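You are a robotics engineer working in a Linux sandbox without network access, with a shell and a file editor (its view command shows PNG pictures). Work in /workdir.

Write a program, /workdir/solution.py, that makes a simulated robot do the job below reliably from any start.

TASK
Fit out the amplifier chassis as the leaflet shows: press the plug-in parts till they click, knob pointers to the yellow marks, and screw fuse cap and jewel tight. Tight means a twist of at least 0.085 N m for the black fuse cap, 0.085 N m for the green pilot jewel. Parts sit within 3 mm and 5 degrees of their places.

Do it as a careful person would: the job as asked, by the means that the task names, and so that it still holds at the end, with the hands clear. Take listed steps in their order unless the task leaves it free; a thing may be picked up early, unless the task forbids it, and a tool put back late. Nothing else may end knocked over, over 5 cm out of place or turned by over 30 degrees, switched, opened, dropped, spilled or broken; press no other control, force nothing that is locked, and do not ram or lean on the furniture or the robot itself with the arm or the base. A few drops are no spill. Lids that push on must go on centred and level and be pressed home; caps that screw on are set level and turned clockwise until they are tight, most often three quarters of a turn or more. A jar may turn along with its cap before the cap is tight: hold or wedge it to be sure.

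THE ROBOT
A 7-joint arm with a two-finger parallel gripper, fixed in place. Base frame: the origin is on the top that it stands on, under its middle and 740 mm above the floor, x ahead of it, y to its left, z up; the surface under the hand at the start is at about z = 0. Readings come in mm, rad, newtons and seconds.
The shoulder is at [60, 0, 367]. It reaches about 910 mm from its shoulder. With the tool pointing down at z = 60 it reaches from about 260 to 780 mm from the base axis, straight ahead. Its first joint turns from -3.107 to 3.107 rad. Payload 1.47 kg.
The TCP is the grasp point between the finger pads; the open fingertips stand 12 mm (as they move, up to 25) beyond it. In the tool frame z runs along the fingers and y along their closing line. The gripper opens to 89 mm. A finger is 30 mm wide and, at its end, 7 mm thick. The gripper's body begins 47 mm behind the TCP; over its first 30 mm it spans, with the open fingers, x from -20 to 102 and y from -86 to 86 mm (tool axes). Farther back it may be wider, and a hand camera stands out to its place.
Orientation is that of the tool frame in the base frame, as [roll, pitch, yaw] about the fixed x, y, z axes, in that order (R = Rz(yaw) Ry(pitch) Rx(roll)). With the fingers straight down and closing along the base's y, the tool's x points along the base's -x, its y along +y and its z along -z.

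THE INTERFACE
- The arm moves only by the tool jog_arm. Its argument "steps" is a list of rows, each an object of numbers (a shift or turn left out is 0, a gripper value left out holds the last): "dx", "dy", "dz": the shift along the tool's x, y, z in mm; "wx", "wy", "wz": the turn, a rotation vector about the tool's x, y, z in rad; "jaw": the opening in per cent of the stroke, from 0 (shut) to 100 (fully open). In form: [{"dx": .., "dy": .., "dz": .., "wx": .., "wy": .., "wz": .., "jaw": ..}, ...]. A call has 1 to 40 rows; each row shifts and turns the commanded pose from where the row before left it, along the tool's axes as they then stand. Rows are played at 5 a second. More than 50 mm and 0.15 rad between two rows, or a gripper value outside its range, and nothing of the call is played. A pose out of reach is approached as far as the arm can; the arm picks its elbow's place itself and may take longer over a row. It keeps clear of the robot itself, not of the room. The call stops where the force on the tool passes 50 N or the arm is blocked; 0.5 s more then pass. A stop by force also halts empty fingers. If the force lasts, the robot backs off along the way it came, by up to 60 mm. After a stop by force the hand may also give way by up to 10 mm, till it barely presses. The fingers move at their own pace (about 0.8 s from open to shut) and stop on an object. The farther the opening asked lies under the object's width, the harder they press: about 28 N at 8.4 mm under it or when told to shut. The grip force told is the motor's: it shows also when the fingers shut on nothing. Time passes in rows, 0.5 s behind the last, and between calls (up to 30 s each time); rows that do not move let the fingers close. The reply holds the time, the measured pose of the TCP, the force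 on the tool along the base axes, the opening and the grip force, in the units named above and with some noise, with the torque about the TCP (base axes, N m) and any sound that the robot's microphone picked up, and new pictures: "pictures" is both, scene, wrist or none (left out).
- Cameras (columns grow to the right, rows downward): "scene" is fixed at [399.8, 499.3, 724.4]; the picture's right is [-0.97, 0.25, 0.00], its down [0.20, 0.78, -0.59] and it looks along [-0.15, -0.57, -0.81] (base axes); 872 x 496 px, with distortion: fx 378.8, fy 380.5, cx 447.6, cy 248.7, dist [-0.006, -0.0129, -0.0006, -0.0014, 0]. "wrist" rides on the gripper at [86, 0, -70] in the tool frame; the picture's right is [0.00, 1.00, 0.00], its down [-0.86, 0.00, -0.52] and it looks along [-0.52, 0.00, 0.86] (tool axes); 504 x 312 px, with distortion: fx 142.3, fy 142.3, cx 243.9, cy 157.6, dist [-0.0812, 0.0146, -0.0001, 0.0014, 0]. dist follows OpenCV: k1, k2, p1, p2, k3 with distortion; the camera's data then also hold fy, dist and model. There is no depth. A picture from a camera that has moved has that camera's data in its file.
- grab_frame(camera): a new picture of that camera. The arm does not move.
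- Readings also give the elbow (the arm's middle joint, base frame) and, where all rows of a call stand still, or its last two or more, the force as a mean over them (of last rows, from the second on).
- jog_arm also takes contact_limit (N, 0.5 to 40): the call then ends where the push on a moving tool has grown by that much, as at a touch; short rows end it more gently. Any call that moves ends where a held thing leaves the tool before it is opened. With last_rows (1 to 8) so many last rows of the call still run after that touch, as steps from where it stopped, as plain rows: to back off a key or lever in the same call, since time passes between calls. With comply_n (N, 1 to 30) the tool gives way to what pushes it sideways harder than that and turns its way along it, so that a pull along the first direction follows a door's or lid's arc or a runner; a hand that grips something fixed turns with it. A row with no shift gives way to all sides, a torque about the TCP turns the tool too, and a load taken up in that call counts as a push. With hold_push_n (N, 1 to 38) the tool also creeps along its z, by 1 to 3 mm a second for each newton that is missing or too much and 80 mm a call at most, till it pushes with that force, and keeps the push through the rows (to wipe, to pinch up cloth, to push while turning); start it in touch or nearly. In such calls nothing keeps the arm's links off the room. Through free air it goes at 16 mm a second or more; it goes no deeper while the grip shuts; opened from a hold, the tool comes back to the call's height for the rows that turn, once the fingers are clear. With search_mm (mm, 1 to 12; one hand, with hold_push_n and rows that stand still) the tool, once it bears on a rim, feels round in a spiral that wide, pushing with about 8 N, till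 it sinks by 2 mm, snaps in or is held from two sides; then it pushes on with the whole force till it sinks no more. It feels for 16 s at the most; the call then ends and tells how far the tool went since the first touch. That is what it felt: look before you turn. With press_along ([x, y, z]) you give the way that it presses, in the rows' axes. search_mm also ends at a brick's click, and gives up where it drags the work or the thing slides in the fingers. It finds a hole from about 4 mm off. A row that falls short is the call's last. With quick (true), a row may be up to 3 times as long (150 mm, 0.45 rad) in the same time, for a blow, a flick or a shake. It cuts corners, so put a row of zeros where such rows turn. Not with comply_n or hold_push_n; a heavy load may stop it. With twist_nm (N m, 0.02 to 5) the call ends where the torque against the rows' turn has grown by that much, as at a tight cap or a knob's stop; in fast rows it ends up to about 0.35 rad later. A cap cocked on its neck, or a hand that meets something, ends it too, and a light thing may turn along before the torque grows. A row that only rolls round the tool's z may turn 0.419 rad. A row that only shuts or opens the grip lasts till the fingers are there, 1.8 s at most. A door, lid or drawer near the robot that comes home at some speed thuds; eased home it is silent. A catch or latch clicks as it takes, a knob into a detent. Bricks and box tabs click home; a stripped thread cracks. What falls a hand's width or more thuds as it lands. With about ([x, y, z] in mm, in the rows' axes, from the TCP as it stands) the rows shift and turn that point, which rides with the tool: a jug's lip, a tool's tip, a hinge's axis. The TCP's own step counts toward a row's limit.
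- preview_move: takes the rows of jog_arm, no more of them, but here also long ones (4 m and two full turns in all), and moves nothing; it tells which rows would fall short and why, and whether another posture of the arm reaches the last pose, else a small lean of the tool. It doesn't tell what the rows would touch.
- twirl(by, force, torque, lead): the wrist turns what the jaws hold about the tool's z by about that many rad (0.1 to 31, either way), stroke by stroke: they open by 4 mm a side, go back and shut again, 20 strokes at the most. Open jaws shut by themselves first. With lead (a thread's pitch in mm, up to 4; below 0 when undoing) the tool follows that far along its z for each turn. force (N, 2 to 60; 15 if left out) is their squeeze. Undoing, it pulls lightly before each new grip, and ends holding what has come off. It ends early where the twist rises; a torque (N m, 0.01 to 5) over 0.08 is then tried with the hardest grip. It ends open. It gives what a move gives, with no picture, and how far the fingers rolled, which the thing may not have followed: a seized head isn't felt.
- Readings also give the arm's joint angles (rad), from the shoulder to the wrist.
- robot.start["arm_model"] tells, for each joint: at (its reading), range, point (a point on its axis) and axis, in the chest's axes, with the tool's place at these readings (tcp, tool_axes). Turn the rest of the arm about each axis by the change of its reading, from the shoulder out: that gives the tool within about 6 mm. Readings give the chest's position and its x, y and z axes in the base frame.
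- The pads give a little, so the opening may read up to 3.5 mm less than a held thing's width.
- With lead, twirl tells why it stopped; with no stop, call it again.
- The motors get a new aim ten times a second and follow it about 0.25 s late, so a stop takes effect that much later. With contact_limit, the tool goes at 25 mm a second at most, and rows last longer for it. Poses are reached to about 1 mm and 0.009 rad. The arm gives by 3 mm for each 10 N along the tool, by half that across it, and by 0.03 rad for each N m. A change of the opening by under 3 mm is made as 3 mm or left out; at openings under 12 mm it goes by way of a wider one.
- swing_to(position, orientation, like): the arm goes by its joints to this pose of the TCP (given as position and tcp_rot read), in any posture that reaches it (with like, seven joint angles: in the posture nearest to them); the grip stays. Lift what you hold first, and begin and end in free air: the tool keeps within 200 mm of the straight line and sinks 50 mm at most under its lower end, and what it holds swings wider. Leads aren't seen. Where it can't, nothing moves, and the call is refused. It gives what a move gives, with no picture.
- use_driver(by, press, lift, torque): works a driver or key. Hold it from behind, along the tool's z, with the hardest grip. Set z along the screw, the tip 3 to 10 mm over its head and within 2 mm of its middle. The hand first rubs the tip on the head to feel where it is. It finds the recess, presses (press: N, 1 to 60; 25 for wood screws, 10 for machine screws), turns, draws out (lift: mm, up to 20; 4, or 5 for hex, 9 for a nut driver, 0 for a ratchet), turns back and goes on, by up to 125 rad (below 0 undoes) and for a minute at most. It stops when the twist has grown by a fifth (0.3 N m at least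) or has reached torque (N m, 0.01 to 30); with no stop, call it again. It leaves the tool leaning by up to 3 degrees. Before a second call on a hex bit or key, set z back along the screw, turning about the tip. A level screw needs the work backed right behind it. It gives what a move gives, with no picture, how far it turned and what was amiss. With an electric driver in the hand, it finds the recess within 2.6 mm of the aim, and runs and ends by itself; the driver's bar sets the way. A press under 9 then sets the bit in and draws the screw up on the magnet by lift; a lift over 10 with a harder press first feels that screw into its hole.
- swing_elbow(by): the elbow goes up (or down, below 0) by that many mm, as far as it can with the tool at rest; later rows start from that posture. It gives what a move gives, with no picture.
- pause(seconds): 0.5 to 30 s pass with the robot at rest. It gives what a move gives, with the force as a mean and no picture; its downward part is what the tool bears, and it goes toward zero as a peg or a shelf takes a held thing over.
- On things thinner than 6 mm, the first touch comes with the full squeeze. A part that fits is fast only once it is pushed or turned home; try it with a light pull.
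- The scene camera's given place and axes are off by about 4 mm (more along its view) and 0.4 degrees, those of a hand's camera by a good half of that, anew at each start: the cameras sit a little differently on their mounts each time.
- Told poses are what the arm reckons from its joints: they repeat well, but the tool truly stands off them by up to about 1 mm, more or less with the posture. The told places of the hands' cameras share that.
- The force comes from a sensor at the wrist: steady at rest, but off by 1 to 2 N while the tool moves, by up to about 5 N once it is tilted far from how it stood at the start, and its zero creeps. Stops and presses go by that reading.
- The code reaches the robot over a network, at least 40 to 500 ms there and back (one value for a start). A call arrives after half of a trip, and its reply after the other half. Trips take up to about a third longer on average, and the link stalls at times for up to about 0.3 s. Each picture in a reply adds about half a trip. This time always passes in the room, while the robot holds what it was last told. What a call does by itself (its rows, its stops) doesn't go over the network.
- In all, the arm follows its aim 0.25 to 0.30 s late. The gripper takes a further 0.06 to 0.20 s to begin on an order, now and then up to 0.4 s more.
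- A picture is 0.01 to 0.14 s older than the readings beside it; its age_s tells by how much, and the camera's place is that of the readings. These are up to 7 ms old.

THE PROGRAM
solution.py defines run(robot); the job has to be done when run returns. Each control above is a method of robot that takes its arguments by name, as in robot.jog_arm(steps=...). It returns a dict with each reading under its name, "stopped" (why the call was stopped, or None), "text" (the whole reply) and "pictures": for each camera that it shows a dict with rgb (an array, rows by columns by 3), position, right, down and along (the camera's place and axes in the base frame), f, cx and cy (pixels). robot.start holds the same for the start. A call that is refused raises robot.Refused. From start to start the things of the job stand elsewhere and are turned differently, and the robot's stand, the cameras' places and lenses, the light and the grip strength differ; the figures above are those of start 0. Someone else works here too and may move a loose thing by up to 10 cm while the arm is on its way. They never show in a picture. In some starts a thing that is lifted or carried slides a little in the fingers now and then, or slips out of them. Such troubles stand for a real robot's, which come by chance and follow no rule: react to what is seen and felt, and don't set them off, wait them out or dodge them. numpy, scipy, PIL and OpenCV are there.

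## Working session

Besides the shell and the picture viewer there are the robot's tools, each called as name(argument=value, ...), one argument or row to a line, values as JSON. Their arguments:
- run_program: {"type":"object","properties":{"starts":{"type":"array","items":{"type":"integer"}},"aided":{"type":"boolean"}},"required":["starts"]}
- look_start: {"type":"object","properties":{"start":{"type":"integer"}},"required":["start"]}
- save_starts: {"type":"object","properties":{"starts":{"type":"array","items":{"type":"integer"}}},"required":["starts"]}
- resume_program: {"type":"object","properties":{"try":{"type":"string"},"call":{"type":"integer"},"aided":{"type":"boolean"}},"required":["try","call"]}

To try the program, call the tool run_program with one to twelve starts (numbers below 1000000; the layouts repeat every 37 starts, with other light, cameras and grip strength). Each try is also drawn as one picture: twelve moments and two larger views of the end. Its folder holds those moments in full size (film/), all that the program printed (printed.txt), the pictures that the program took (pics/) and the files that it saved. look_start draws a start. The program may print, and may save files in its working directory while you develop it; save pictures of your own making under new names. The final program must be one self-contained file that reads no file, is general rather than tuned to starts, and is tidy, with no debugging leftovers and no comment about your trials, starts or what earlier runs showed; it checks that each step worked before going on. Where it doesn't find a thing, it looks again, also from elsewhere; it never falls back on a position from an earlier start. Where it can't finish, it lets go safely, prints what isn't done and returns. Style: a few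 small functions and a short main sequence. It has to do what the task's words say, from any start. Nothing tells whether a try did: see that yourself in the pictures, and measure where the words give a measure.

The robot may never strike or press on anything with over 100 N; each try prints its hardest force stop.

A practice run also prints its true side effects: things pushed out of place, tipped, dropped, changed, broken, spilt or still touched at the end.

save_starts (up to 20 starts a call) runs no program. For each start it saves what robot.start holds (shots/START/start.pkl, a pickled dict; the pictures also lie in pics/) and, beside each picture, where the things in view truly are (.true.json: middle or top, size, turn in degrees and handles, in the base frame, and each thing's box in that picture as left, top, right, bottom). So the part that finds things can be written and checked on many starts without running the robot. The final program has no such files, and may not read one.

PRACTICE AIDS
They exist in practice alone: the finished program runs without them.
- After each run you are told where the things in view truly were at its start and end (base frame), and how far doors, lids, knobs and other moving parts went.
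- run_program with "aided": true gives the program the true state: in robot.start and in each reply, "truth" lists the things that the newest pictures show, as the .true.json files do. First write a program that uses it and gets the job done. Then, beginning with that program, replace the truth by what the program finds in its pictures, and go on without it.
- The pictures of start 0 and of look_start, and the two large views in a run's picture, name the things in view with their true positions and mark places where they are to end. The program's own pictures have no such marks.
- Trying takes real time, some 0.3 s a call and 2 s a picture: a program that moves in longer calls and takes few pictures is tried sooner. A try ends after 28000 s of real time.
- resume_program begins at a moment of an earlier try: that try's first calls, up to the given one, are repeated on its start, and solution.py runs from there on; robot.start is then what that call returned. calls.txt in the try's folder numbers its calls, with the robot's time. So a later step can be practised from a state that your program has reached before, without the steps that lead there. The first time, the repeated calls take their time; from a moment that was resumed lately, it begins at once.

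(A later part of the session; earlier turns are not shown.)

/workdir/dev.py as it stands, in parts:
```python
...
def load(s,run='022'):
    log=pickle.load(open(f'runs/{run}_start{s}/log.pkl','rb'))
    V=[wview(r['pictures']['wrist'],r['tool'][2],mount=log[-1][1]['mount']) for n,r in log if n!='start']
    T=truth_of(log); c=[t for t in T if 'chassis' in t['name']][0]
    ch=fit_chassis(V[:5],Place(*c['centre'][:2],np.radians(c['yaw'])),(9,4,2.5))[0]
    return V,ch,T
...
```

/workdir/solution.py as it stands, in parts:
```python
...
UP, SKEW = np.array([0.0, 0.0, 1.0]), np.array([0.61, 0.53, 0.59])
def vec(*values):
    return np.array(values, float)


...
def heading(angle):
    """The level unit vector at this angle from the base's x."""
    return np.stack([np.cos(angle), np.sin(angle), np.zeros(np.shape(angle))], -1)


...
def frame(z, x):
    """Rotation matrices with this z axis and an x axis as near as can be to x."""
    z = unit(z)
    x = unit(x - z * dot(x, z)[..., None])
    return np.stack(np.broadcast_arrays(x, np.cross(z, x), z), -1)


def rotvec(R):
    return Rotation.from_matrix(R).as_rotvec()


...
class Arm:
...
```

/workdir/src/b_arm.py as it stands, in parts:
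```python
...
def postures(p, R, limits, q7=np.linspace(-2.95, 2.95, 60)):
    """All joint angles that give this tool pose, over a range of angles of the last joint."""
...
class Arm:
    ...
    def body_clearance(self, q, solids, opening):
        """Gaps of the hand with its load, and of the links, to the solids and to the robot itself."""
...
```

```bash
cd /workdir; cat src/f_bench.py src/g_sight.py
```

```text
# ---------------------------------------------------------------- the bench round the chassis

BLOCK_TOP, BLOCK_HALF = 18.0, vec(85, 125)
HOLES = [[(PREAMP_VALVE, x, 28, 7.5) for x in (-57, 0, 57)],
         [(OUTPUT_VALVE, -57, 92, 11), (OUTPUT_VALVE, 0, 92, 11), (RECTIFIER_VALVE, 57, 92, 11),
          (LINK_PLUG, -57, -33, 7.5), (CARTRIDGE, -57, -93, 4), (BULB, 0, -93, 5.3)]]


class Heap:
    """A crumpled cloth, given by a mask of its footprint over a grid of 4 mm from corner."""

    def __init__(self, mask, place, corner):
        self.place, self.corner = place, corner
        self.map = 4 * (cv2.distanceTransform(1 - mask, cv2.DIST_L2, 5) - cv2.distanceTransform(mask, cv2.DIST_L2, 5))
        cells = place.put(np.c_[12 * np.argwhere(mask[::3, ::3])[:, ::-1] + corner, np.full(mask[::3, ::3].sum(), 18)])
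        self.balls = np.c_[cells, np.full(len(cells), 9)]
        self.centre, self.half = cells.mean(0), np.ptp(cells, axis=0) * 0.7 + 80 * UP

    def distance(self, points):
        cells = np.clip((self.place.take(points)[..., :2] - self.corner) / 4, 0, vec(*self.map.shape[::-1]) - 1)
        return np.maximum(sample(self.map, cells) + np.maximum(points[..., 2] - 30, 0) / 2, points[..., 2] - 105)


def fit_border(image, axes, corner, start, half, edges):
    """The place of a rectangle that is lighter than its surroundings in a map with 2 mm cells from corner.
    edges are the outward directions of the sides that count."""
    t = np.linspace(-0.97, 0.97, 40)[:, None]
    rim = np.concatenate([(edge + t * vec(-edge[1], edge[0])) * half for edge in vec(*edges)])
    outward = np.repeat(vec(*edges), len(t), 0)

    def contrast(poses, reach):
        R = turn(2, poses[..., 2])[..., :2, :2]
        values = [sample(image, (poses[..., None, :2] + (rim + k * outward) @ np.swapaxes(R, -1, -2) - corner) / 2)
                  for k in np.linspace(-reach, reach, 6)]
        return np.tanh(sum(values[:3]) - sum(values[3:])).mean(-1)

    poses = vec(*start, 0) + grid([-20, 20], [-60, -20, 20, 60], [0])
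    for reach in (25, 8, 3):
        poses, scores = climb(lambda x: contrast(x, reach), poses, vec(0.6, 0.6, 0.003) * reach)
    x, y, yaw = poses[scores.argmax()]
    return Place(*axes.at(x, y, 0)[:2], axes.pose[2] + yaw), scores.max()


def leaflet_solids(front):
    """The tent-shaped leaflet whose front edge lies along the x of this place."""
    lean = turn(0, np.radians(-29))
    return [Box(front.put(lean @ vec(0, 6, 152)), (218, 8, 155), front.R @ lean), front.box((0, 150, 55), (218, 88, 55))]


class Bench:
    """What stands on the table besides the parts: the chassis, two blocks, the leaflet and cloths."""

    def __init__(self, views, chassis):
        self.chassis, corner = chassis, vec(-680, -300)
        points = chassis.put(sheet(np.arange(corner[0], 680, 2), np.arange(corner[1], 460, 2), BLOCK_TOP))
        faces = overhead(views, BLOCK_FACE, points)
        blocks = [fit_border(faces, chassis, corner, (x, 20), BLOCK_HALF, [(1, 0), (-1, 0), (0, 1), (0, -1)])
                  for x in (-310, 310)]
        front = fit_border(overhead(views, PRINT, points), chassis, corner, (0, 220), vec(210, 8), [(1, 0), (-1, 0), (0, -1)])
        self.blocks, self.scores = [block[0] for block in blocks], [blocks[0][1], blocks[1][1], front[1]]
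        self.front = Place(*front[0].at(0, -17, 0)[:2], front[0].pose[2])
        self.leaflet = leaflet_solids(self.front)
        self.body = [chassis.box((0, 0, DECK / 2), (190, 100, DECK / 2)), chassis.box((-151, 65, 74), (28, 29, 24)),
                     chassis.box((148, 65, 77), (35, 31, 25))]
        points = points[::2, ::2]
        apart = clearance(np.dstack([points, 0 * points[..., 0]])[..., None, :], self.leaflet + self.body + STAND) > 5
        mask = cv2.morphologyEx(np.uint8(apart & (overhead(views, CLOTH, points) > 0.3)), cv2.MORPH_OPEN, disc(2))
        count, labels, stats, _ = cv2.connectedComponentsWithStats(mask)
        self.cloths = [Heap(cv2.morphologyEx(cv2.dilate(np.uint8(labels == i), disc(2)), cv2.MORPH_CLOSE, disc(8)), chassis, corner)
                       for i in range(1, count) if stats[i, 4] > 400]
        self.slabs = [block.box((0, 0, BLOCK_TOP / 2), (*BLOCK_HALF, BLOCK_TOP / 2)) for block in self.blocks]
        self.holes = [(kind, block.at(x, y, BLOCK_TOP), radius)
                      for block, holes in zip(self.blocks, HOLES) for kind, x, y, radius in holes]
        self.sockets = [Cylinder(chassis.at(x, y, DECK), UP, height, radius) for places, height, radius in (
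            (PREAMPS + [LINK], 8, 13), (OUTPUTS + [RECTIFIER], 13, 18), (CLAMPS, 14, 19), (SHAFTS, 17, 5),
            ([PILOT], 11, 11), ([FUSE], 18, 9)) for x, y in places]
        self.solids = self.body + self.slabs + self.leaflet + self.cloths
        self.ground = np.zeros((1000, 1000), np.float32)
        for solid in self.slabs + self.body + self.sockets:
            rim = solid.hull() - 1.5 * np.sign((solid.hull() - solid.centre) @ chassis.R) @ chassis.R.T
            corners = cv2.convexHull(np.int32(8 * (rim[:, :2] + 1000)))
            cv2.fillConvexPoly(self.ground, corners, solid.hull()[:, 2].max(), cv2.LINE_8, 4)

    def level(self, points):
        """The height of what lies under the points: table, block or chassis."""
        return sample(self.ground, (points[..., :2] + 1000) / 2)

    def headroom(self, view):
        """For each pixel, 255 less the height under which the bench's fittings or the hand hide things."""
        image = np.full_like(view.clear, 255)
        for solid in sorted(self.slabs + self.body + self.sockets, key=lambda solid: solid.hull()[:, 2].max()):
            hull = solid.hull()
            image[view.outline(hull[hull[:, 2] > hull[:, 2].max() - 0.1])] = 255 - hull[:, 2].max()
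        return image * view.clear

    def free_spots(self, near, solids):
        """Places on the table with room for a part and the hand, the best first."""
        spots = self.chassis.put(grid(np.arange(-500, 501, 20), np.arange(-190, 171, 20), [0]))
        room = clearance(np.c_[spots + 10 * UP, np.zeros(len(spots))][:, None], solids + STAND, 90)
        merit = room - 0.04 * norm(spots - near) - 0.2 * np.abs(norm(spots - SHOULDER * (1, 1, 0)) - 480)
        return spots[room > 52][thinned(spots[room > 52], merit[room > 52], 50, 8)]

# ---------------------------------------------------------------- finding parts


def axis_of(poses):
    """The axes of poses (x, y, tilt, azimuth)."""
    return heading(poses[..., 3]) * np.sin(poses[..., 2:3]) + UP * np.cos(poses[..., 2:3])


LEAN_GAIN, VOTE = 0.04, 0.1


def thinned(points, scores, apart, most):
    """Indices of the best points that keep apart from each other."""
    kept, left = [], np.argsort(-scores)
    while len(left) and len(kept) < most:
        kept.append(left[0])
        left = left[norm(points[left] - points[left[0]]) > apart]
    return np.array(kept, int)


class Search:
    """A search for parts in some views. What is known to be there is struck out of them."""

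    def __init__(self, views, bench, known=()):
        self.views, self.bench, self.rooms = views, bench, [bench.headroom(view) for view in views]
        self.struck = {kind: [room.copy() for room in self.rooms] for kind in KINDS}
        for part in known:
            self.strike(part)

    def strike(self, part):
        for view, room in zip(self.views, self.struck[part.kind]):
            room[view.outline(part.hull(), 1)] = 0

    def says(self, points):
        """How much each view has a say about each point."""
        around = points[:, None] + vec((9, 9, 9), (-9, -9, 9), (9, -9, 0), (-9, 9, 0))
        weights = np.array([(view.pick(room, around) + around[..., 2] > 255).mean(1)
                            * (200 / np.maximum(norm(points - view.p), 170)) ** 2.5
                            for view, room in zip(self.views, self.rooms)])
        weights *= weights > 0.15 * weights.max(0)
        return weights / (weights.sum(0) + 0.1)

    def hint(self, kind, points, weights):
        """How far the views agree that this kind is at the points."""
        return sum(weight * (view.pick(view.evidence[kind], points) / 128 - 1) * (view.pick(room, points) > 0)
                   for view, room, weight in zip(self.views, self.struck[kind], weights))

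    def support(self, kind, middles, axes, weights, count):
        """The area over which the views agree with parts in these poses (sets, poses, 3), less that over which
        they disagree; and the area that the parts show. Both are in units of the part's size."""
        local, normals = kind.surface(count)
        total, area = np.zeros((2,) + middles.shape[:-1])
        for view, room, weight in zip(self.views, self.struck[kind], weights):
            near = weight > 0
            if near.any():
                R, offsets = np.float32(frame(axes[near], view.p - middles[near])), np.float32(view.p - middles[near])
                points = np.float32(middles[near])[..., None, :] + local @ np.swapaxes(R, -1, -2)
                pixels = view.project(points)
                sight = offsets[..., None, :] @ R - local
                facing = np.maximum(dot(sight, normals), 0) / norm(sight) ** 3 * dot(offsets, offsets).mean(-1)[:, None, None]
                shown = facing * np.clip(points[..., 2] + sample(room, pixels) - 254, 0, 1)
                values = sample(view.evidence[kind], pixels) / np.float32(128) - 1
                total[near] += weight[near, None] * dot(shown, values)
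                area[near] += weight[near, None] * (facing + shown).sum(-1) / 2
        return vec(total, area) / (2 * kind.radius * kind.length)

    def rested(self, kind, poses):
        """Middles and axes of parts in these poses (x, y, tilt, azimuth) that rest on their lowest points."""
        axes, places = axis_of(poses), poses[..., :3] * (1, 1, 0)
        skin = np.float32(kind.skin) @ np.float32(np.swapaxes(frame(axes, np.cross(UP, heading(poses[..., 3]))), -1, -2))
        lowest = skin[..., 2].min(-1, keepdims=True)
        ground = self.bench.level(np.float32(places)[..., None, :] + skin) * (skin[..., 2] < lowest + 1.5)
        return places + UP * (ground.max(-1, keepdims=True) - lowest), axes

    def rate(self, part):
        part.score, area = self.support(part.kind, part.middle[None, None], part.axis[None, None],
                                        self.says(part.middle[None]), 300)[:, 0, 0]
        part.sureness, part.area, part.vote = part.score / (area + 0.1), area, self.vote(part)
        part.score += VOTE * part.vote * area
        return part

    def vote(self, part):
        """How strongly the looks of a part's ends say that its axis points to its top rather than its foot."""
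        steps, total, weights = np.linspace(-0.92, 0.92, 24) * (part.kind.radius + 5), 0, 0.5
        for side in (-1, 1):
            end = part.middle + side * (part.kind.length / 2 - 3) * part.axis
            for view, room in zip(self.views, self.rooms):
                axes = frame(view.p - end, side * part.axis)
                facing, points = axes[:, 2] @ part.axis * side, end + sheet(steps, steps, 0) @ axes.T
                shown = (view.pick(room, points) + points[..., 2] > 255)[6:-6, 6:-6].mean()
                if facing > -0.25 and shown > 0.6 and norm(view.p - end) < 300:
                    patch = cv2.remap(view.rgb, np.float32(view.project(points)), None, cv2.INTER_CUBIC)
                    weight = (0.4 + max(facing, 0)) * min(180 / norm(view.p - end), 1) ** 2
                    total += weight * side * network(patch, **END_NET)[..., KINDS.index(part.kind)].mean()
                    weights += weight
        return total / weights

    def settle(self, kind, poses):
        """The parts near these poses that suit the views best: resting so, or leaning if that is clearly better."""
        def leaning(rows):
            axes = unit(rows[..., 3:])
            hover = rows[..., 2:3] - kind.drop(axes)[..., None] - (0, BLOCK_TOP, DECK)
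            return self.support(kind, rows[..., :3], axes, weights, 120)[0] - 0.015 * np.abs(hover).min(-1)

        weights = self.says(self.rested(kind, poses)[0])
        poses, score = climb(lambda x: self.support(kind, *self.rested(kind, x), weights, 120)[0], poses, vec(4, 4, 0, 0.2), 8, 16)
        resting = np.hstack(self.rested(kind, poses))
        free, gain = climb(leaning, resting, vec(4, 4, 4, 0.25, 0.25, 0.25), 12, 20)
        tilted = np.abs(np.arccos(unit(free[:, 3:])[:, 2]) - poses[:, 2]) > 0.2
        return [self.rate(Part(kind, row[:3], unit(row[3:])))
                for row in np.where((tilted & (gain > score + LEAN_GAIN))[:, None], free, resting)]

    def in_hole(self, kind, centre):
        middle = centre + UP * (kind.length / 2 - kind.sunk)
        weights = self.says(middle[None] + UP * kind.sunk)
        found = climb(lambda x: self.support(kind, x, 0 * x + UP, weights, 300)[0], middle[None], vec(1.2, 1.2, 0), 6, 12)[0][0]
        return self.rate(Part(kind, found if norm(found - middle) < 4 else middle))

    def candidates(self, kind, spots, most):
        """The likeliest parts of a kind at the spots, which lie on the ground."""
        holes = [self.in_hole(kind, centre) for holder, centre, _ in self.bench.holes
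                 if holder is kind and norm(spots - centre).min() < 8]
        weights = self.says(spots + UP * kind.radius)
        hint = np.max([self.hint(kind, spots + UP * z, weights) for z in (kind.radius, kind.length / 2)], 0)
        best = thinned(spots[hint > -0.3], hint[hint > -0.3], kind.radius / 2, 12 * most)
        if not len(best):
            return holes
        spots, weights = spots[hint > -0.3][best], weights[:, hint > -0.3][:, best]
        ways = vec((0, 0), (np.pi, 0), *((kind.tilt, azimuth) for azimuth in np.arange(16) * np.pi / 8))
        poses = np.dstack(np.broadcast_arrays(*spots[:, :2].T[..., None], *ways.T))
        score, poses = self.support(kind, *self.rested(kind, poses), weights, 40)[0].ravel(), poses.reshape(-1, 4)
        poses = poses[thinned(np.c_[poses[:, :2], kind.length / 3 * axis_of(poses)], score, kind.length / 3, most)]
        flipped = np.c_[poses[:, :2], np.where(poses[:, 2] == kind.tilt, kind.tilt, np.pi - poses[:, 2]), poses[:, 3] + np.pi]
        return holes + [part for part in self.settle(kind, np.r_[poses, flipped])
                        if not any(part.axis[2] > 0.9 and norm((part.middle - hole.middle)[:2]) < 6 for hole in holes)]

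    def find(self, kind, count, area):
        """Up to count parts of a kind over the level points of area, best first."""
        options, found = self.candidates(kind, area + UP * self.bench.level(area)[:, None], 3 + 3 * count), []
        while options and len(found) < count:
            found.append(max(options, key=lambda part: part.score))
            self.strike(found[-1])
            options = [self.rate(part) for part in options
                       if len(found) < count and clearance(np.r_[part.middle, 0][None], found[-1].solids()) > 2]
        return found
```

```bash
cd /workdir; cat src/h_plan.py; cat pl1.py; cat dev.py; cat spy.py mk.sh; ps aux | grep net.py
```

```text
# ---------------------------------------------------------------- choosing holds

TRANSIT, BACK = 160.0, 30.0
ROLLS = np.arange(24) * np.pi / 12


class Hold:
    """Poses of the tool in the frame of a part whose foot is at the origin and whose axis is z.
    width is what the jaws will find, opening theirs on the way in, and risk tells how poor each hold is."""

    def __init__(self, kind, opening, p, R, width, risk):
        self.kind, self.opening, self.p, self.R, self.width, self.risk = kind, opening, p, R, width, risk

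    def __getitem__(self, index):
        return Hold(self.kind, self.opening, self.p[index], self.R[index], self.width[index], self.risk[index])

    def on(self, foot, axes):
        """The tool's poses for a part with this foot and these axes."""
        return foot + dot(axes, self.p[..., None, :]), axes @ self.R

    def gap(self, p, R, solids):
        """Clearance of the hand at these poses, on its way in along the fingers and on its way straight up."""
        balls, gap = hand_balls(self.opening), np.full(len(p), 12.0)
        reach = fingertip(np.min(self.width)) - fingertip(self.opening)
        for retreat, rise in ((-reach, 0), (12, 0), (BACK, 0), (BACK, 30), (BACK, 70), (0, 20), (0, 50)):
            live = gap > 0
            poses = p[live] - retreat * R[live, :, 2] + rise * UP, R[live]
            gap[live] = np.minimum(gap[live], clearance(carried(balls, *poses), solids, 12))
        return gap


def holds_across(kind, tips, R, margin):
    """Holds that close across the part's axis, with the fingertips at the points tips."""
    heights = np.arange(0.25, kind.length, 0.5)
    radii = np.interp(heights, *kind.corners.T)
    points = np.outer(heights, UP) + vec(0, 0.55, -0.55)[:, None, None] * np.outer(radii, (1, 0, 0))
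    x, _, z = np.moveaxis((points - tips[:, None, None]) @ R[:, None], -1, 0)
    inset = np.minimum(PAD_WIDTH / 2 - np.abs(x), np.minimum(-z, z + PAD_LENGTH))
    widest = ((inset > -2) * radii * vec(1, 0.83, 0.83)[:, None]).max((1, 2))
    touch = (inset[:, 0] > 1.5) & (radii > widest[:, None] - 0.9)
    risk = 12 / (touch.sum(1) + 4) + 0.25 * np.maximum(8 - (inset[:, 0] * touch).max(1), 0)
    risk += 0.015 * np.abs(touch @ (heights - kind.length / 2)) / np.maximum(touch.sum(1), 1)
    holds = Hold(kind, 2 * kind.radius + margin, tips - fingertip(2 * widest)[:, None] * R[:, :, 2], R, 2 * widest, risk)
    return holds[touch.any(1) & (widest > 0.72 * kind.radius)]


def top_hold(kind, margin):
    """The hold from straight above in which a part is fitted."""
    return holds_across(kind, kind.grip * UP[None], frame(-UP[None], vec(1, 0, 0)), margin)


@functools.cache
def moving_holds(kind, tilt):
    """Sets of holds, across the part and from end to end, in which it can be put down at this tilt."""
    lean, flip, x, height = grid(np.radians([0, 15, 30, 37, 45, 53, 60, 75, 90, 105, 120, 135, 150]), [1, -1],
                                 np.arange(-15, 10, 2.5), np.linspace(-4, kind.length + 4, 15)).T
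    z = -np.stack([np.sin(lean), 0 * lean, np.cos(lean)], -1)
    R = frame(z, flip[:, None] * np.cross(vec(0, 1, 0), z))
    sets = [holds_across(kind, np.c_[x, 0 * x, height], R, margin) for margin in (12, 6)]
    flip, shift, depth = grid([1, -1], np.arange(-9, 10, 1.5), np.arange(4, kind.radius, 1.5)).T
    p = np.c_[fingertip(kind.length) - depth, shift, 0 * depth + kind.length / 2]
    risk = 1 + 0.25 * np.maximum(8 - np.minimum(depth, PAD_WIDTH / 2 - np.abs(shift)), 0)
    R = frame(vec(-1, 0, 0), np.outer(flip, (0, 1, 0)))
    sets += [Hold(kind, kind.length + margin, p, R, 0 * depth + kind.length, risk) for margin in (14, 7)
             if tilt and len(p) and kind.length + margin < FULL_OPENING]
    axes, own = turn(1, -tilt), Part(kind, UP * kind.length / 2).solids()
    for hold, narrow in zip(sets, (0, 0.8, 0, 0.8)):
        p, R = hold.on(UP * kind.drop(axes[:, 2]) - axes[:, 2] * kind.length / 2, axes)
        hold.risk = hold.risk + narrow + strain(R, clearance(carried(hand_balls(hold.opening), p, R), [TABLE]) + 1.5) / 2
        hold.risk[clearance(carried(hand_balls(hold.opening), hold.p, hold.R), own) < 2] = np.inf
    return [hold[hold.risk < 5] for hold in sets if (hold.risk < 5).any()]


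def strain(R, gap):
    """How risky a pose of the hand is, by its tilt and its clearance."""
    return np.where((gap > 1.2) & (R[..., 2, 2] < -0.33), 1.5 * (1 + R[..., 2, 2]) ** 2 + 4 / (np.maximum(gap, 0) + 0.5), np.inf)


def approach(p, R):
    """The poses by which the hand comes to a pose: high above, then behind it."""
    back = p - BACK * R[:, 2]
    lowest = carried(hand_balls(30), back, R) @ vec(0, 0, 1, -1)
    return [(back + UP * max(TRANSIT - lowest.min(), 20), R), (back, R), (p, R)]


def pickups(arm, part, sets, solids):
    """Yields ways to take a part where it is, the safest first: risk, hold and the tool's pose."""
    axes, found = frame(part.axis, UP + SKEW / 1000) @ turn(2, ROLLS), []
    for holds in sets:
        p, R = holds.on(part.at(0), axes[:, None])
        rolls, index = np.nonzero((R[..., 2, 2] < -0.33) & (np.abs(R[..., 2, 1]) < 0.75))
        p, R = p[rolls, index], R[rolls, index]
        risk = holds.risk[index] + strain(R, holds.gap(p, R, solids + [TABLE])) + 2 * R[:, 2, 1] ** 2
        found += [(risk[i], holds[index[i]], p[i], R[i]) for i in thinned(R.reshape(-1, 9), -risk, 0.15, 40) if risk[i] < 9]
    for risk, hold, p, R in sorted(found, key=lambda way: way[0]):
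        if arm.posture_for(approach(p, R), solids, hold.opening)[0] is not None:
            yield risk, hold, p, R


def placement(arm, hold, axes, feet, solids):
    """Of some poses of a held part, the index of the best that the hand can give it, or None."""
    p, R = hold.on(feet, axes)
    risk = strain(R, hold.gap(p, R, solids + [TABLE]))
    for i in np.flatnonzero(risk < risk.min() + 1.5):
        risk[i] += arm.posture_for(approach(p[i], R[i]), solids, hold.opening)[1] / 3 - 100
    return risk.argmin() if risk.min() < 0 else None


def set_downs(arm, hold, tilt, spots, solids):
    """Yields, for each spot where it can be done, the part as it is put down at this tilt, and the tool's pose."""
    axes = turn(2, ROLLS[::2]) @ turn(1, -tilt)
    for spot in spots:
        middle = spot + UP * hold.kind.drop(axes[0, :, 2])
        feet = middle - axes[..., 2] * hold.kind.length / 2
        if (i := placement(arm, hold, axes, feet, solids)) is not None:
            yield Part(hold.kind, middle, axes[i, :, 2]), *hold.on(feet[i], axes[i])


def plan_move(arm, part, tilt, spots, solids):
    """The safest way to put a part down at a free spot, upright or so that it can be stood up next.
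    Gives the risk, the hold, the tool's poses for taking and for putting down, and the part as it will be."""
    for risk, hold, *take in itertools.islice(pickups(arm, part, moving_holds(part.kind, tilt), solids), 6):
        for goal, *put in itertools.islice(set_downs(arm, hold, tilt, spots, solids), 3):
            sequel = plan_move(arm, goal, 0, spots, solids)[0] if tilt else 0
            if sequel < np.inf:
                return max(risk, sequel), hold, take, put, goal
    return (np.inf,)
from dev import *
class R0: start=pickle.load(open(sorted(glob.glob('shots/*/start.pkl'))[0],'rb'))
arm=Arm(R0)
def world(s):
    f=f'data/{s}_bench.pk'
    if not os.path.exists(f):
        V,ch,T=data(s); V=V[1:2]+[v for v in V[2:] if abs(v.p[2]-245)<=26]
        for v in V: v.read()
        pickle.dump(Bench(V,ch),open(f,'wb'))
    return pickle.load(open(f,'rb')),labs(s)[0]
def desc(h,R): return ('end' if h.width>2*h.kind.radius+1 or abs(h.R[2,1])>.9 else f'l{np.degrees(np.arccos(-h.R[2,2])):.0f}')+f'm{h.opening-(h.kind.length if abs(h.R[2,1])>.9 else 2*h.kind.radius):.0f}t{np.degrees(np.arccos(-R[2,2])):.0f}'
if __name__=='__main__':
  for s in (STARTS[int(sys.argv[1])::2] if len(sys.argv)==2 else map(int,sys.argv[2:])):
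    b,P=world(s); out=[]; t0=time.time()
    for k in KINDS:
        for p in sorted([p for p in P if p.kind is k],key=lambda p:-p.axis[2]):
            P.remove(p); solids=b.solids+b.sockets+[c for x in P for c in x.solids()]; near=solids+STAND
            if p.axis[2]>.98:
                p.axis=UP; w=next(pickups(arm,p,[top_hold(k,12),top_hold(k,7)],near),None)
                if w and w[0]<3.5: continue
                out.append(f'TOP{k.name[:4]} {w and round(w[0],1)}')
                if w: continue
            spots=b.free_spots(p.middle,solids); a=plan_move(arm,p,0,spots,near); c=plan_move(arm,p,k.tilt,spots,near) if a[0]>3 else (np.inf,)
            if min(a[0],c[0])>2.6 or a[0]>3: out.append(f'{k.name[:6]}{np.degrees(np.arccos(p.axis[2])):.0f}:'+'/'.join(f'{x[0]:.1f}'+(desc(x[1],x[2][1]) if x[0]<99 else '') for x in (a,c)))
    print(s,f'{time.time()-t0:.0f}s',*out,flush=True)
import pickle,sys,json,time,glob,os
for f in sorted(glob.glob('/workdir/src/[a-z]_*.py')): exec(compile(open(f).read(),f,'exec'))
from tools_sheet import sheet as tile
np.set_printoptions(precision=2,suppress=True,linewidth=170)
def truth_of(log):
    th={}
    for n,r in log:
        for t in r.get('truth',[]): th[(t['name'],tuple(t['centre']))]=t
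    return list(th.values())
CAM_P=vec(86,0,-70); CAM_R=np.array([[0,1,0],[-.857,0,-.515],[-.515,0,.857]]).T
def wview(pic,opening=88.9,mount=np.zeros(6)):
    v=View(pic,mount); R=v.told_R@CAM_R.T; p=v.told_p-R@CAM_P
    v.hide(carried(hand_balls(opening),p,R)); v.clear[int(v.project(p+R@vec(31,0,-48))[1]):]=0
    for s in STAND: v.clear[v.outline(s.hull(),2)]=0
    return v
def crop(v,c,half=30,res=.25,label=None):
    c=np.asarray(c,float); F=frame(c-v.p,np.cross(UP,c-v.p)); g=np.arange(-half,half,res)
    P=c+g[None,:,None]*-F[:,0]+g[:,None,None]*-F[:,1]
    uv=v.project(P).astype(np.float32)
    im=cv2.remap(v.rgb,uv,None,cv2.INTER_CUBIC).clip(0,255).astype(np.uint8)[...,::-1].copy()
    cv2.putText(im,label or f'{norm(c-v.p):.0f} el{np.degrees(np.arcsin(-F[2,2])):.0f}',(2,12),0,.45,(0,255,255)); return im
def ortho(v,c,half=50,res=.4):
    g=np.arange(-half,half,res); P=np.asarray(c,float)+g[None,:,None]*vec(1,0,0)-g[:,None,None]*vec(0,1,0)
    im=cv2.remap(v.rgb,v.project(P).astype(np.float32),None,cv2.INTER_CUBIC).clip(0,255).astype(np.uint8)[...,::-1].copy()
    n=len(g)//2; cv2.drawMarker(im,(n,n),(0,255,255),0,8); return im
def load(s,run='022'):
    log=pickle.load(open(f'runs/{run}_start{s}/log.pkl','rb'))
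    V=[wview(r['pictures']['wrist'],r['tool'][2],mount=log[-1][1]['mount']) for n,r in log if n!='start']
    T=truth_of(log); c=[t for t in T if 'chassis' in t['name']][0]
    ch=fit_chassis(V[:5],Place(*c['centre'][:2],np.radians(c['yaw'])),(9,4,2.5))[0]
    return V,ch,T
GOOD=[0,1,2,4,5,6,7,8,9,10]
ALL=[OUTPUT_VALVE]*2+[RECTIFIER_VALVE]+[CAPACITOR]*2+[PREAMP_VALVE]*3+[CAN]*3+[LINK_PLUG,CARTRIDGE,FUSE_CAP,BULB,JEWEL]+[KNOB]*4
def tkind(t):
    for k in ALL[::-1]:
        if t['name'].endswith(k.name): return k
def draw(v,parts,scale=1):
    im=cv2.resize(v.rgb[...,::-1],None,fx=scale,fy=scale,interpolation=cv2.INTER_CUBIC)
    for p in parts:
        if norm(p.middle-v.p)>450: continue
        px=(v.project(p.hull())+.5)*scale-.5; cv2.polylines(im,[cv2.convexHull(np.int32(px*16))],True,(0,255,0),1,cv2.LINE_AA,4)
        t=np.int32((v.project(p.at(p.kind.length))+.5)*scale); cv2.circle(im,tuple(t.tolist()),2,(255,0,255),-1); cv2.putText(im,p.kind.name[:3],(int(t[0])+8,int(t[1])),0,.4,(0,255,255))
    return im
def area_of(ch): return ch.put(grid(np.arange(-620,620,5),np.arange(-280,300,5),[0]))
def labels(s,run='022'):
    out=[]
    for n,m,a,t in pickle.load(open(f'runs/{run}_start{s}/labels.pkl','rb')):
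        out.append(Part([k for k in ALL if k.name==n][0],m,a)); out[-1].true=t
    return out
STARTS=[s for s in range(37,74) if s!=72]
def data(s,read=False):
    d=pickle.load(open(f'/workdir/data/{s}.pkl','rb')); V=[]
    for x in d['views']: v=View.__new__(View); v.__dict__.update(x); V.append(v); read and v.read()
    return V,Place(*d['ch']),d['T']
KIND={k.name:k for k in ALL}
def labs(s):
    d=pickle.load(open(f'/workdir/data/{s}_labels.pkl','rb')); P=[]
    for n,m,a,t in d['parts']: P.append(Part(KIND[n],m,a)); P[-1].true=t
    return P,d
def save_labs(s,P,d):
    d['parts']=[(p.kind.name,p.middle,p.axis,p.true) for p in P]; pickle.dump(d,open(f'/workdir/data/{s}_labels.pkl','wb'))
def tones(rgb): return np.log(rgb + np.float32(8)) @ np.float32([[-0.6, 0.8, 0], [-0.2, -1.4, 1], [0.8, 0.6, 0]])

import pickle as _pickle, time as _time
class _Spy:
    def __init__(s,robot): s._r=robot; s.start=robot.start; s.Refused=robot.Refused; s._log=[('start',{},robot.start)]
    def __getattr__(s,name):
        def call(**a):
            try: r=getattr(s._r,name)(**a)
            except s.Refused as e: s._log.append((name,a,{'refused':str(e)})); raise
            s._log.append((name,a,r)); return r
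        return call
_run=run
def run(robot):
    global SPY
    SPY=spy=_Spy(robot)
    try: _run(spy)
    finally: _pickle.dump(spy._log,open('spy.pkl','wb'))
#!/bin/bash
cd /workdir; cat src/a_geom.py src/b_arm.py src/c_view.py src/d_chassis.py src/e_parts.py src/f_bench.py explib.py $1 > solution.py; python3 -m py_compile solution.py
agent     2013  0.0  0.0   4320  2628 ?        S    02:06   0:00 grep net.py
```

```bash
cd /workdir; cat explib.py | head -150; ls runs | tail -5; cat exp11.py
```

```text
import pickle,time,json
np.set_printoptions(precision=1,suppress=True,linewidth=170)
CAM_P=vec(86,0,-70); CAM_R=np.array([[0,1,0],[-.857,0,-.515],[-.515,0,.857]]).T
def look_poses(C,T,off=np.radians(16)):
    d=unit(T-C); out=[]
    for a in np.arange(12)*np.pi/6:
        F=frame(d,heading(a)); R=F@turn(1,off)
        out.append((C-R@CAM_P,R))
    return out
def down(yaw): return frame(-UP,heading(yaw))
class X:
    def __init__(s,robot):
        s.robot=robot; s.arm=Arm(robot); s.mount=np.zeros(6); s.log=[]; s.solids=[]; s.ch=None
    def shot(s,name=''):
        r=s.robot.grab_frame(camera='wrist'); s.log.append((name,dict(r,tool=(s.arm.p,s.arm.R,s.arm.opening),mount=s.mount)))
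        v=View(r['pictures']['wrist'],s.mount); v.hide(carried(hand_balls(s.arm.opening),s.arm.p,s.arm.R)); return v
    def look(s,C,T,name='',pick=None):
        c=[]; arm=s.arm
        for p,R in look_poses(C,T):
            if pick is not None and (R[:,0]@pick)<.75: continue
            if clearance(carried(hand_balls(arm.opening),p,R),s.solids)<5: continue
            q,cost=arm.posture_for([(p,R)],s.solids,arm.opening)
            if q is not None: c.append((cost,len(c),q))
        for cost,_,q in sorted(c)[:3]:
            try: arm.swing(q,s.solids)
            except Trouble as e: continue
            return s.shot(name)
        print(name,'no view',len(c))
    def calibrate(s):
        s.solids=[Box((330,100,50),(200,500,55))]
        V=[s.look(vec(330,80,430),vec(335,80,0),'top')]
        ch,_=rough_chassis(V[0]); W=ch.at
        s.solids=[Box(W(0,0,55),(560,250,55),ch.R),Box(W(0,330,140),(240,160,140),ch.R)]
        for k,(x,y,d) in enumerate(((-110,0,(0,1,0)),(-70,0,(0,-1,0)),(40,0,(1,0,0)),(90,0,(0,1,0)))):
            V.append(s.look(W(x,y,235),W(x*.9,y,50),f'chassis{k}',ch.R@vec(*d)))
        V=[v for v in V if v]
        s.ch,n=fit_chassis(V,ch,(9,4,2.5),True); s.mount=V[0].mount
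        print('chassis',s.ch.pose.round(4).tolist(),n,s.mount.round(4).tolist())
    def setup(s,pose,mount):
        s.ch=Place(*pose); s.mount=vec(*mount); W=s.ch.at
        s.solids=[Box(W(0,0,70),(560,250,75),s.ch.R),Box(W(0,330,140),(240,160,140),s.ch.R)]
    def over(s,p,yaws,h=None,lift=None):
        """swing to above p with the tool down, in a posture that can reach p"""
        c=[]
        for y in yaws:
            R=down(y); top=vec(p[0],p[1],h or 190)
            q,cost=s.arm.posture_for([(top,R),((top+p)/2,R),(p,R)],[],s.arm.opening)
            if q is not None: c.append((cost,len(c),q))
        for cost,_,q in sorted(c):
            try: s.arm.swing(q,s.solids); break
            except Trouble as e: print(e)
        else: raise Trouble('no way over')
        y=np.arctan2(s.arm.R[1,0],s.arm.R[0,0]); s.R=down(min(yaws,key=lambda a:abs(wrap(a-y)))); return s.R
    def say(s,tag):
        r=s.arm.reply; l=s.ch.take(s.arm.p)
        print(tag,l,'F',s.arm.force,'T',np.round(r['ft_torque'],2).tolist(),'op',r['opening'],r['grasp_force'],r['stopped'] or '',{k:v for k,v in r.items() if k not in KNOWN and 'joints' not in k and k not in('mean force','stops so far')} or '')
    def save(s): pickle.dump(s.log,open('log.pkl','wb'))
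KNOWN={'stopped','text','clock','position','tcp_rot','contact_force','ft_torque','opening','grasp_force','joint angles','elbow','chest position','chest axes','truth','pictures'}
def pick(x,xy,top,width,depth,yaws,squeeze=12,gap=14):
    arm=x.arm; arm.jaws(width+gap); p=vec(*xy,top-depth+fingertip(width))
    R=x.over(p,yaws); arm.line(vec(*xy,top+40),R,rest=1); arm.line(p,R,step=8,contact_limit=8)
    if arm.reply['stopped']: x.say('pick stopped')
    arm.jaws(max(width-squeeze,0)); x.say('grip'); x.shot('grip')
    arm.line(arm.p+UP*20,R,step=4); x.say('lift'); arm.line(vec(*xy,230),R,step=40)
    return p[2]
def push(x,xy,z0,z1,yaws,step=1.0,fmax=42):
    arm=x.arm; p=x.ch.at(*xy,z1); R=x.over(p,yaws,h=230)
    arm.line(x.ch.at(*xy,z0+25),R,rest=2); v=x.shot('over'); pl,n=fit_chassis([v],x.ch); print('refit',n,pl.at(*xy,0)-x.ch.at(*xy,0))
    arm.line(pl.at(*xy,z0),R,step=10,rest=1); out=[]; p=pl.at(*xy,z0); z=z0
    while z>z1:
        z-=step; arm.line(vec(*p[:2],min(z,arm.p[2]-step)),R,rest=2); r=arm.reply
        ex={k:v for k,v in r.items() if k not in KNOWN and k!='mean force' and 'joints' not in k}
        out.append(f"{arm.p[2]:.1f}:{arm.force[2]:.0f}"+(f"({np.hypot(*arm.force[:2]):.0f})" if np.hypot(*arm.force[:2])>1 else '')+(str(ex) if ex else ''))
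        if arm.force[2]>fmax or r['stopped']: break
    print(' '.join(out)); x.say('end'); x.shot('pushed')
def leave(x,width):
    arm=x.arm; arm.line(arm.p+UP*max(arm.force[2],0)*.3,x.R); arm.jaws(width+12); arm.line(vec(*arm.p[:2],230),x.R,step=30,rest=1); x.shot('left')

def above(x,xy,z0,yaws):
    arm=x.arm; R=x.over(x.ch.at(*xy,z0-15),yaws,h=230)
    arm.line(x.ch.at(*xy,z0+25),R,rest=2); v=x.shot('over'); pl,n=fit_chassis([v],x.ch)
    arm.line(pl.at(*xy,z0),R,step=10,rest=1); arm.line(pl.at(*xy,z0),R,rest=1)
def hold(x,n,rows=8,**k):
    x.arm.jog([{}]*rows,hold_push_n=n,**k); x.say(f'hold{n}')
def ease(x):
    x.arm.jog([{'dz':-max(x.arm.force[2],0)*.3}])
def top_press(x,top,forces=(10,20,30,38)):
    arm=x.arm; arm.line(vec(*arm.p[:2],top+25+15),x.R); arm.jaws(0); arm.line(vec(*arm.p[:2],top+25-8),x.R,step=2,contact_limit=3); x.say('touch top')
    for n in forces: hold(x,n)
    arm.jog([{'dz':-10}]*3); arm.line(vec(*arm.p[:2],230),x.R)
025_start68
025_start69
025_start70
025_start71
025_start73
def run(robot):
    x=X(robot); arm=x.arm; x.log.append(('start',robot.start)); t0=time.process_time()
    rng=np.random.default_rng(int(abs(robot.start['pictures']['wrist']['rgb'].sum()))%100000)
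    V=[View(robot.start['pictures']['wrist'])]; V[0].hide(carried(hand_balls(arm.opening),arm.p,arm.R))
    x.solids=[Box((330,100,50),(200,500,55))]
    V.append(x.look(vec(330,80,430),vec(335,80,0),'top'))
    ch=rough_chassis(V); t=[t for t in robot.start['truth']+x.log[-1][1]['truth'] if 'chassis' in t['name']][0]
    true=Place(*t['centre'][:2],np.radians(t['yaw'])); e=ch.pose-true.pose; e[2]=np.degrees(wrap(e[2]))
    if np.abs(e).max()>12: ch=true
    W=ch.at; x.solids=[Box(W(0,0,55),(600,280,55),ch.R),Box(W(0,330,140),(260,160,140),ch.R)]; V=V[1:]
    for k,(a,b,d) in enumerate(((-110,0,(0,1,0)),(-70,0,(0,-1,0)),(40,0,(1,0,0)),(90,0,(0,1,0)))):
        V.append(x.look(W(a,b,235),W(a*.9,b,50),f'chassis{k}',ch.R@vec(*d)))
    V=[v for v in V if v]; x.ch,n=fit_chassis(V,ch,(9,4,2.5),True); x.mount=V[0].mount; W=x.ch.at
    def look2(C,T,name):
        c=[]
        for p,R in look_poses(C,T,np.radians(rng.uniform(5,25))):
            if clearance(carried(hand_balls(arm.opening),p,R),x.solids)<5: continue
            q,cost=arm.posture_for([(p,R)],x.solids,arm.opening)
            if q is not None: c.append((cost,len(c),q))
        for cost,_,q in sorted(c)[:2]:
            try: arm.swing(q,x.solids)
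            except Trouble as e: continue
            return x.shot(name)
    got=0
    for s in (1,-1):
        for k,(a,b) in enumerate(((130,140),(300,160),(460,140),(460,-90),(340,10),(230,-110))):
            offs=grid([0,-70,70,-140,140],[0,-70,70,-140,140],[0]); offs=offs[np.argsort(norm(offs),kind='stable')]
            for o in offs[:21]:
                if look2(W(s*a,b,rng.uniform(220,270))+o,W(s*(340+(a-340)*.85),20+(b-20)*.85,0),f'side{s}_{k}'): break
        T={(t['name'],tuple(t['centre'])):t for n_,r in x.log for t in r['truth']}.values()
        goals=[]
        for t in T:
            c=vec(*t['centre'])
            if 'chassis' in t['name'] or s*x.ch.take(c)[0]<0: continue
            odd=t['tilt']>5; last=t['name'].split()[-1]
            goals+=[c]*((3 if last=='can' else 2) if odd else int(last in('can','knob','fuse') or rng.random()<.5))
        if s==1: goals+=[W(310,-70,25),W(360,-60,25),W(420,10,15),W(420,70,15),W(390,110,15),W(260,-20,25)]
        a0=rng.uniform(0,7)
        for k,c in enumerate(goals):
            for attempt in range(12):
                el=np.radians(rng.uniform(42,85)); d=rng.uniform(130,200)+5*attempt; az=a0+2.3*k+rng.normal()*.25*attempt
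                if look2(c+d*(np.cos(el)*heading(az)+np.sin(el)*UP),c,f'close{s}_{k}'): got+=1; break
    print(e.round(),n,got,len(x.log),round(time.process_time()-t0))
    x.save()
```

View /workdir/start0/pics/000_scene.png

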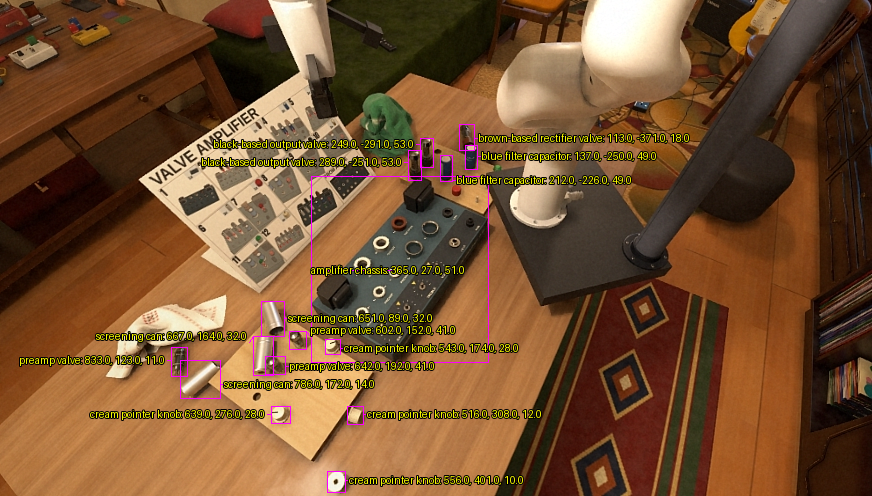

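```bash
cd /workdir; cat > mk.sh <<'E'
#!/bin/bash
cd /workdir; cat src/[a-z]_*.py "$@" > solution.py; python3 -m py_compile solution.py
E
cat > exp12.py <<'E'
import pickle
def run(robot):
    arm=Arm(robot); out=[]
    for r in (90,105,120,135,150):
        for az in (-90,0,16):
            for yaw in range(0,360,45):
                p=vec(60,0,95)+r*heading(np.radians(az)); R=frame(-UP,heading(np.radians(az+yaw)))
                s=(p-arm.p)@arm.R; w=rotvec(arm.R.T@R)
                try: t=robot.preview_move(steps=[dict(zip(("dx","dy","dz","wx","wy","wz"),map(float,[*s,*w])))])
                except robot.Refused as e: t={'text':'REF '+str(e)}
                out.append((r,az,yaw,t))
    pickle.dump(out,open('out.pkl','wb'))
E
./mk.sh exp12.py; cat pl3.py
```

```text
from pl1 import *
for s in STARTS:
    b,P=world(s); out=[]
    for name,k,p in [('FUSE',FUSE_CAP,b.chassis.at(*FUSE,60)),('PIL',JEWEL,b.chassis.at(*PILOT,57)),('LINK',LINK_PLUG,b.chassis.at(*LINK,52))]+[(f'K{i}',KNOB,b.chassis.at(*xy,54)) for i,xy in enumerate(SHAFTS)]+[(p.kind.name[:4],p.kind,p.at(0)) for p in P if p.kind in(CARTRIDGE,BULB,JEWEL)]:
        r=norm(p[:2]-(60,0))
        if r>235: continue
        h=top_hold(k,10)[0]; pp,R=h.on(p,turn(2,ROLLS)); g=h.gap(pp,R,STAND+b.body); n=sum(arm.posture_for(approach(a,c),b.solids,h.opening)[0] is not None for a,c in zip(pp[g>2],R[g>2]))
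        if n<8: out.append(f'{name} r{r:.0f} {p[:2].round()} {(g>2).sum()}/{n}')
    if out: print(s,*out,sep=' | ')
```

run_program(
  starts=[47],
  aided=true,
)

```text
start 47: the program ran to its end; ended at 18 s after 120 calls; force stops 0; side effects: none; picture: runs/026_start47/film.png
truly, at the start (base frame, mm): amplifier chassis middle [245.0, 175.0, 51.0], turned -95.0 degrees; blue filter capacitor middle [307.0, -126.0, 49.0], turned 53.0 degrees; blue filter capacitor middle [409.0, -252.0, 31.0], turned 121.0 degrees; black-based output valve middle [382.0, -73.0, 53.0], turned -90.0 degrees; black-based output valve middle [382.0, -130.0, 53.0], turned -90.0 degrees; brown-based rectifier valve middle [272.0, -298.0, 18.0], turned -19.0 degrees; preamp valve middle [443.0, 605.0, 11.0], turned 31.0 degrees; screening can middle [385.0, 631.0, 14.0], turned 32.0 degrees; preamp valve middle [318.0, 490.0, 41.0], turned -90.0 degrees; screening can middle [382.0, 490.0, 50.0], turned -90.0 degrees; preamp valve middle [318.0, 433.0, 41.0], turned -90.0 degrees; screening can middle [422.0, 391.0, 14.0], turned -48.0 degrees; cream pointer knob middle [257.0, 547.0, 28.0], turned -55.0 degrees; cream pointer knob middle [177.0, 408.0, 28.0], turned -30.0 degrees; cream pointer knob middle [101.0, 444.0, 10.0], turned -49.0 degrees; cream pointer knob middle [215.0, 629.0, 12.0], turned -92.0 degrees
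truly, at the end (base frame, mm): amplifier chassis middle [245.0, 175.0, 51.0], turned -95.0 degrees; blue filter capacitor middle [307.0, -126.0, 49.0], turned 53.0 degrees; blue filter capacitor middle [409.0, -252.0, 31.0], turned 121.0 degrees; black-based output valve middle [382.0, -73.0, 53.0], turned -90.0 degrees; black-based output valve middle [382.0, -130.0, 53.0], turned -90.0 degrees; brown-based rectifier valve middle [272.0, -298.0, 18.0], turned -19.0 degrees; preamp valve middle [443.0, 605.0, 11.0], turned 31.0 degrees; screening can middle [385.0, 631.0, 14.0], turned 32.0 degrees; preamp valve middle [318.0, 490.0, 41.0], turned -90.0 degrees; screening can middle [382.0, 490.0, 50.0], turned -90.0 degrees; preamp valve middle [318.0, 433.0, 41.0], turned -90.0 degrees; screening can middle [422.0, 391.0, 14.0], turned -48.0 degrees; cream pointer knob middle [257.0, 547.0, 28.0], turned -55.0 degrees; cream pointer knob middle [177.0, 408.0, 28.0], turned -30.0 degrees; cream pointer knob middle [101.0, 444.0, 10.0], turned -49.0 degrees; cream pointer knob middle [215.0, 629.0, 12.0], turned -92.0 degrees
```

```bash
cd /workdir; python3 -c "
import pickle,collections
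o=pickle.load(open('runs/026_start47/out.pkl','rb'))
print(o[0][3].keys())
for r,az,yaw,t in o[::9]: print(r,az,yaw,t['text'][:400])
"
```

```text
dict_keys(['stopped', 'text', 'would fall short', 'truth', 'pictures'])
90 -90 0 would fall short: row 1 (row 1: joint 2, 4 at its end (1 is at the shoulder); short by 159.0 mm and 0.541 rad; no clear posture reaches the last pose from here)
90 0 45 would fall short: row 1 (row 1: joint 2, 7 at its end (1 is at the shoulder); short by 208.0 mm and 1.239 rad; no clear posture reaches the last pose from here)
90 16 90 would fall short: row 1 (row 1: the arm would meet the robot's body; short by 190.0 mm and 0.611 rad; no clear posture reaches the last pose from here)
105 -90 135 would fall short: row 1 (row 1: the arm would meet the robot's body; short by 238.0 mm and 1.187 rad; no clear posture reaches the last pose from here)
105 0 180 would fall short: row 1 (row 1: the arm would meet the robot's body; short by 120.0 mm and 0.0 rad; no clear posture reaches the last pose from here)
105 16 225 would fall short: row 1 (row 1: joint 4, 7 at its end (1 is at the shoulder); short by 100.0 mm and 0.279 rad; no clear posture reaches the last pose from here)
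120 -90 270 would fall short: row 1 (row 1: joint 4, 7 at its end (1 is at the shoulder); short by 177.0 mm and 0.0 rad; no clear posture reaches the last pose from here; it does with the tool turned by [0.524, 0.0, 0.0] rad about the base axes)
120 0 315 would fall short: row 1 (row 1: the arm would meet the robot's body; short by 83.0 mm and 0.524 rad; no clear posture reaches the last pose from here)
135 -90 0 would fall short: row 1 (row 1: joint 2, 4 at its end (1 is at the shoulder); short by 139.0 mm and 0.471 rad; no clear posture reaches the last pose from here)
135 0 45 would fall short: row 1 (row 1: joint 2, 7 at its end (1 is at the shoulder); short by 192.0 mm and 1.257 rad; another posture of the arm reaches the last pose)
135 16 90 would fall short: row 1 (row 1: the arm would meet the robot's body; short by 164.0 mm and 0.576 rad; no clear posture reaches the last pose from here)
150 -90 135 would fall short: row 1 (row 1: the arm would meet the robot's body; short by 232.0 mm and 1.134 rad; no clear posture reaches the last pose from here; it does with the tool turned by [0.367, 0.367, 0.0] rad about the base axes)
150 0 180 would fall short: row 1 (row 1: the arm would meet the robot's body; short by 76.0 mm and 0.0 rad; no clear posture reaches the last pose from here; it does with the tool turned by [-0.367, 0.367, 0.0] rad about the base axes)
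150 16 225 would fall short: row 1 (row 1: the arm would meet the robot's body; short by 69.0 mm and 0.209 rad; another posture of the arm reaches the last pose)
```

```bash
cd /workdir; cat > t4.py <<'E'
from pl1 import *
o=pickle.load(open('runs/026_start47/out.pkl','rb'))
rows={}
for r,az,yaw,t in o:
    x=t['text']; c='.' if 'no clear' in x else 'Y'
    if 'it does with' in x: c='t'
    p=vec(60,0,95)+r*heading(np.radians(az)); R=frame(-UP,heading(np.radians(az+yaw)))
    q=postures(p,R,arm.limits)
    g=arm.body_clearance(q,[],88.9)[1].max() if len(q) else -99
    rows.setdefault((az,r),[]).append(f'{c}{g:4.0f}/{len(q):<3d}')
for k in sorted(rows): print(k,*rows[k])
print(arm.limits)
E
python3 t4.py; python3 pl3.py
```

```text
(-90, 90) . -22/28  . -22/20  . -33/26  . -22/26  . -50/24  . -22/26  . -25/26  . -22/20 
(-90, 105) .  -8/40  .  -8/34  . -18/38  .  -8/38  . -41/40  .  -8/38  .  -8/38  .  -8/34 
(-90, 120) .  -2/34  t  -2/30  t  -3/33  t  -2/35  . -26/36  t  -2/35  t  -2/33  t  -2/30 
(-90, 135) .   4/42  t  -2/37  t  -2/41  t  -2/43  . -11/46  t  -2/43  t  -2/41  t  -2/37 
(-90, 150) Y  19/60  t  -2/54  t  -2/62  t  -2/68  t   4/68  t  -2/68  t  -2/62  t  -2/54 
(0, 90) . -22/28  . -22/20  . -33/26  . -22/26  . -50/24  . -22/26  . -25/26  . -22/20 
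(0, 105) t  -8/40  .  -8/34  . -18/38  .  -8/38  . -41/40  .  -8/38  .  -8/38  .  -8/34 
(0, 120) t   6/48  .   6/42  .  -3/48  .   6/50  . -26/52  .   6/50  .   4/48  .   6/42 
(0, 135) Y  21/56  Y  21/50  .  12/54  Y  21/58  t -11/60  Y  21/58  .  12/54  Y  21/50 
(0, 150) Y  35/60  Y  35/54  t  23/62  Y  35/68  t   4/68  Y  35/68  t  23/62  Y  35/54 
(16, 90) . -22/28  . -22/20  . -33/26  . -22/26  . -50/24  . -22/25  . -25/25  . -22/20 
(16, 105) t  -8/40  .  -8/34  . -18/38  .  -8/38  . -41/40  .  -8/38  .  -8/38  .  -8/34 
(16, 120) t   6/48  t  -1/42  .  -3/48  .   6/50  . -26/52  t  -1/50  .  -2/48  .   6/42 
(16, 135) Y  21/56  t  11/50  .  10/54  Y  21/58  t -11/60  t  13/58  .   7/54  Y  21/50 
(16, 150) Y  35/60  Y  23/54  t  20/62  Y  35/68  t   4/68  Y  26/68  t  19/62  Y  35/54 
[[-3.05 -2.02 -3.05 -0.05 -3.05 -1.66 -3.05]
 [ 3.05  2.06  3.05  3.16  3.05  3.11  3.05]]
37 | fuse r155 [ 158. -120.] 0/0 | pilo r170 [ 119. -160.] 2/2
38 | PIL r122 [182.   0.] 13/0
39 | FUSE r158 [ 161. -121.] 4/4
41 | fuse r139 [197.  27.] 10/0 | pilo r139 [196. -30.] 8/0
42 | fuse r155 [197. -73.] 12/6
43 | fuse r155 [197. -73.] 12/6
44 | fuse r139 [197.  27.] 10/0 | pilo r141 [198. -30.] 10/0
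46 | fuse r155 [197. -73.] 12/6
47 | FUSE r105 [160.  29.] 0/0 | PIL r143 [166.  96.] 6/4 | fuse r155 [197. -73.] 12/6
48 | fuse r139 [197. -23.] 10/0
49 | fuse r155 [197. -73.] 12/6
50 | FUSE r121 [179. -25.] 17/0 | PIL r125 [178.  42.] 10/0
51 | fuse r168 [ 123. -156.] 2/2
52 | fuse r155 [197. -73.] 12/6
53 | fuse r155 [197. -73.] 12/6
54 | fuse r155 [197. -73.] 12/6
55 | PIL r124 [184.  -4.] 17/0
58 | fuse r139 [197. -23.] 10/0
59 | fuse r139 [197. -23.] 10/0
60 | fuse r155 [197. -73.] 12/6
61 | FUSE r124 [182. -21.] 20/0 | PIL r134 [186.  45.] 20/7 | fuse r151 [ 147. -123.] 0/0
62 | fuse r155 [197. -73.] 12/6
63 | fuse r155 [197. -73.] 12/6
64 | fuse r155 [197. -73.] 12/6
65 | fuse r139 [197. -23.] 10/0
66 | fuse r155 [197. -73.] 12/6
67 | FUSE r157 [ 161. -120.] 4/4
68 | fuse r139 [197.  27.] 10/0 | pilo r141 [197. -30.] 10/0
70 | fuse r139 [197. -23.] 10/0
71 | fuse r155 [197. -73.] 12/6
```

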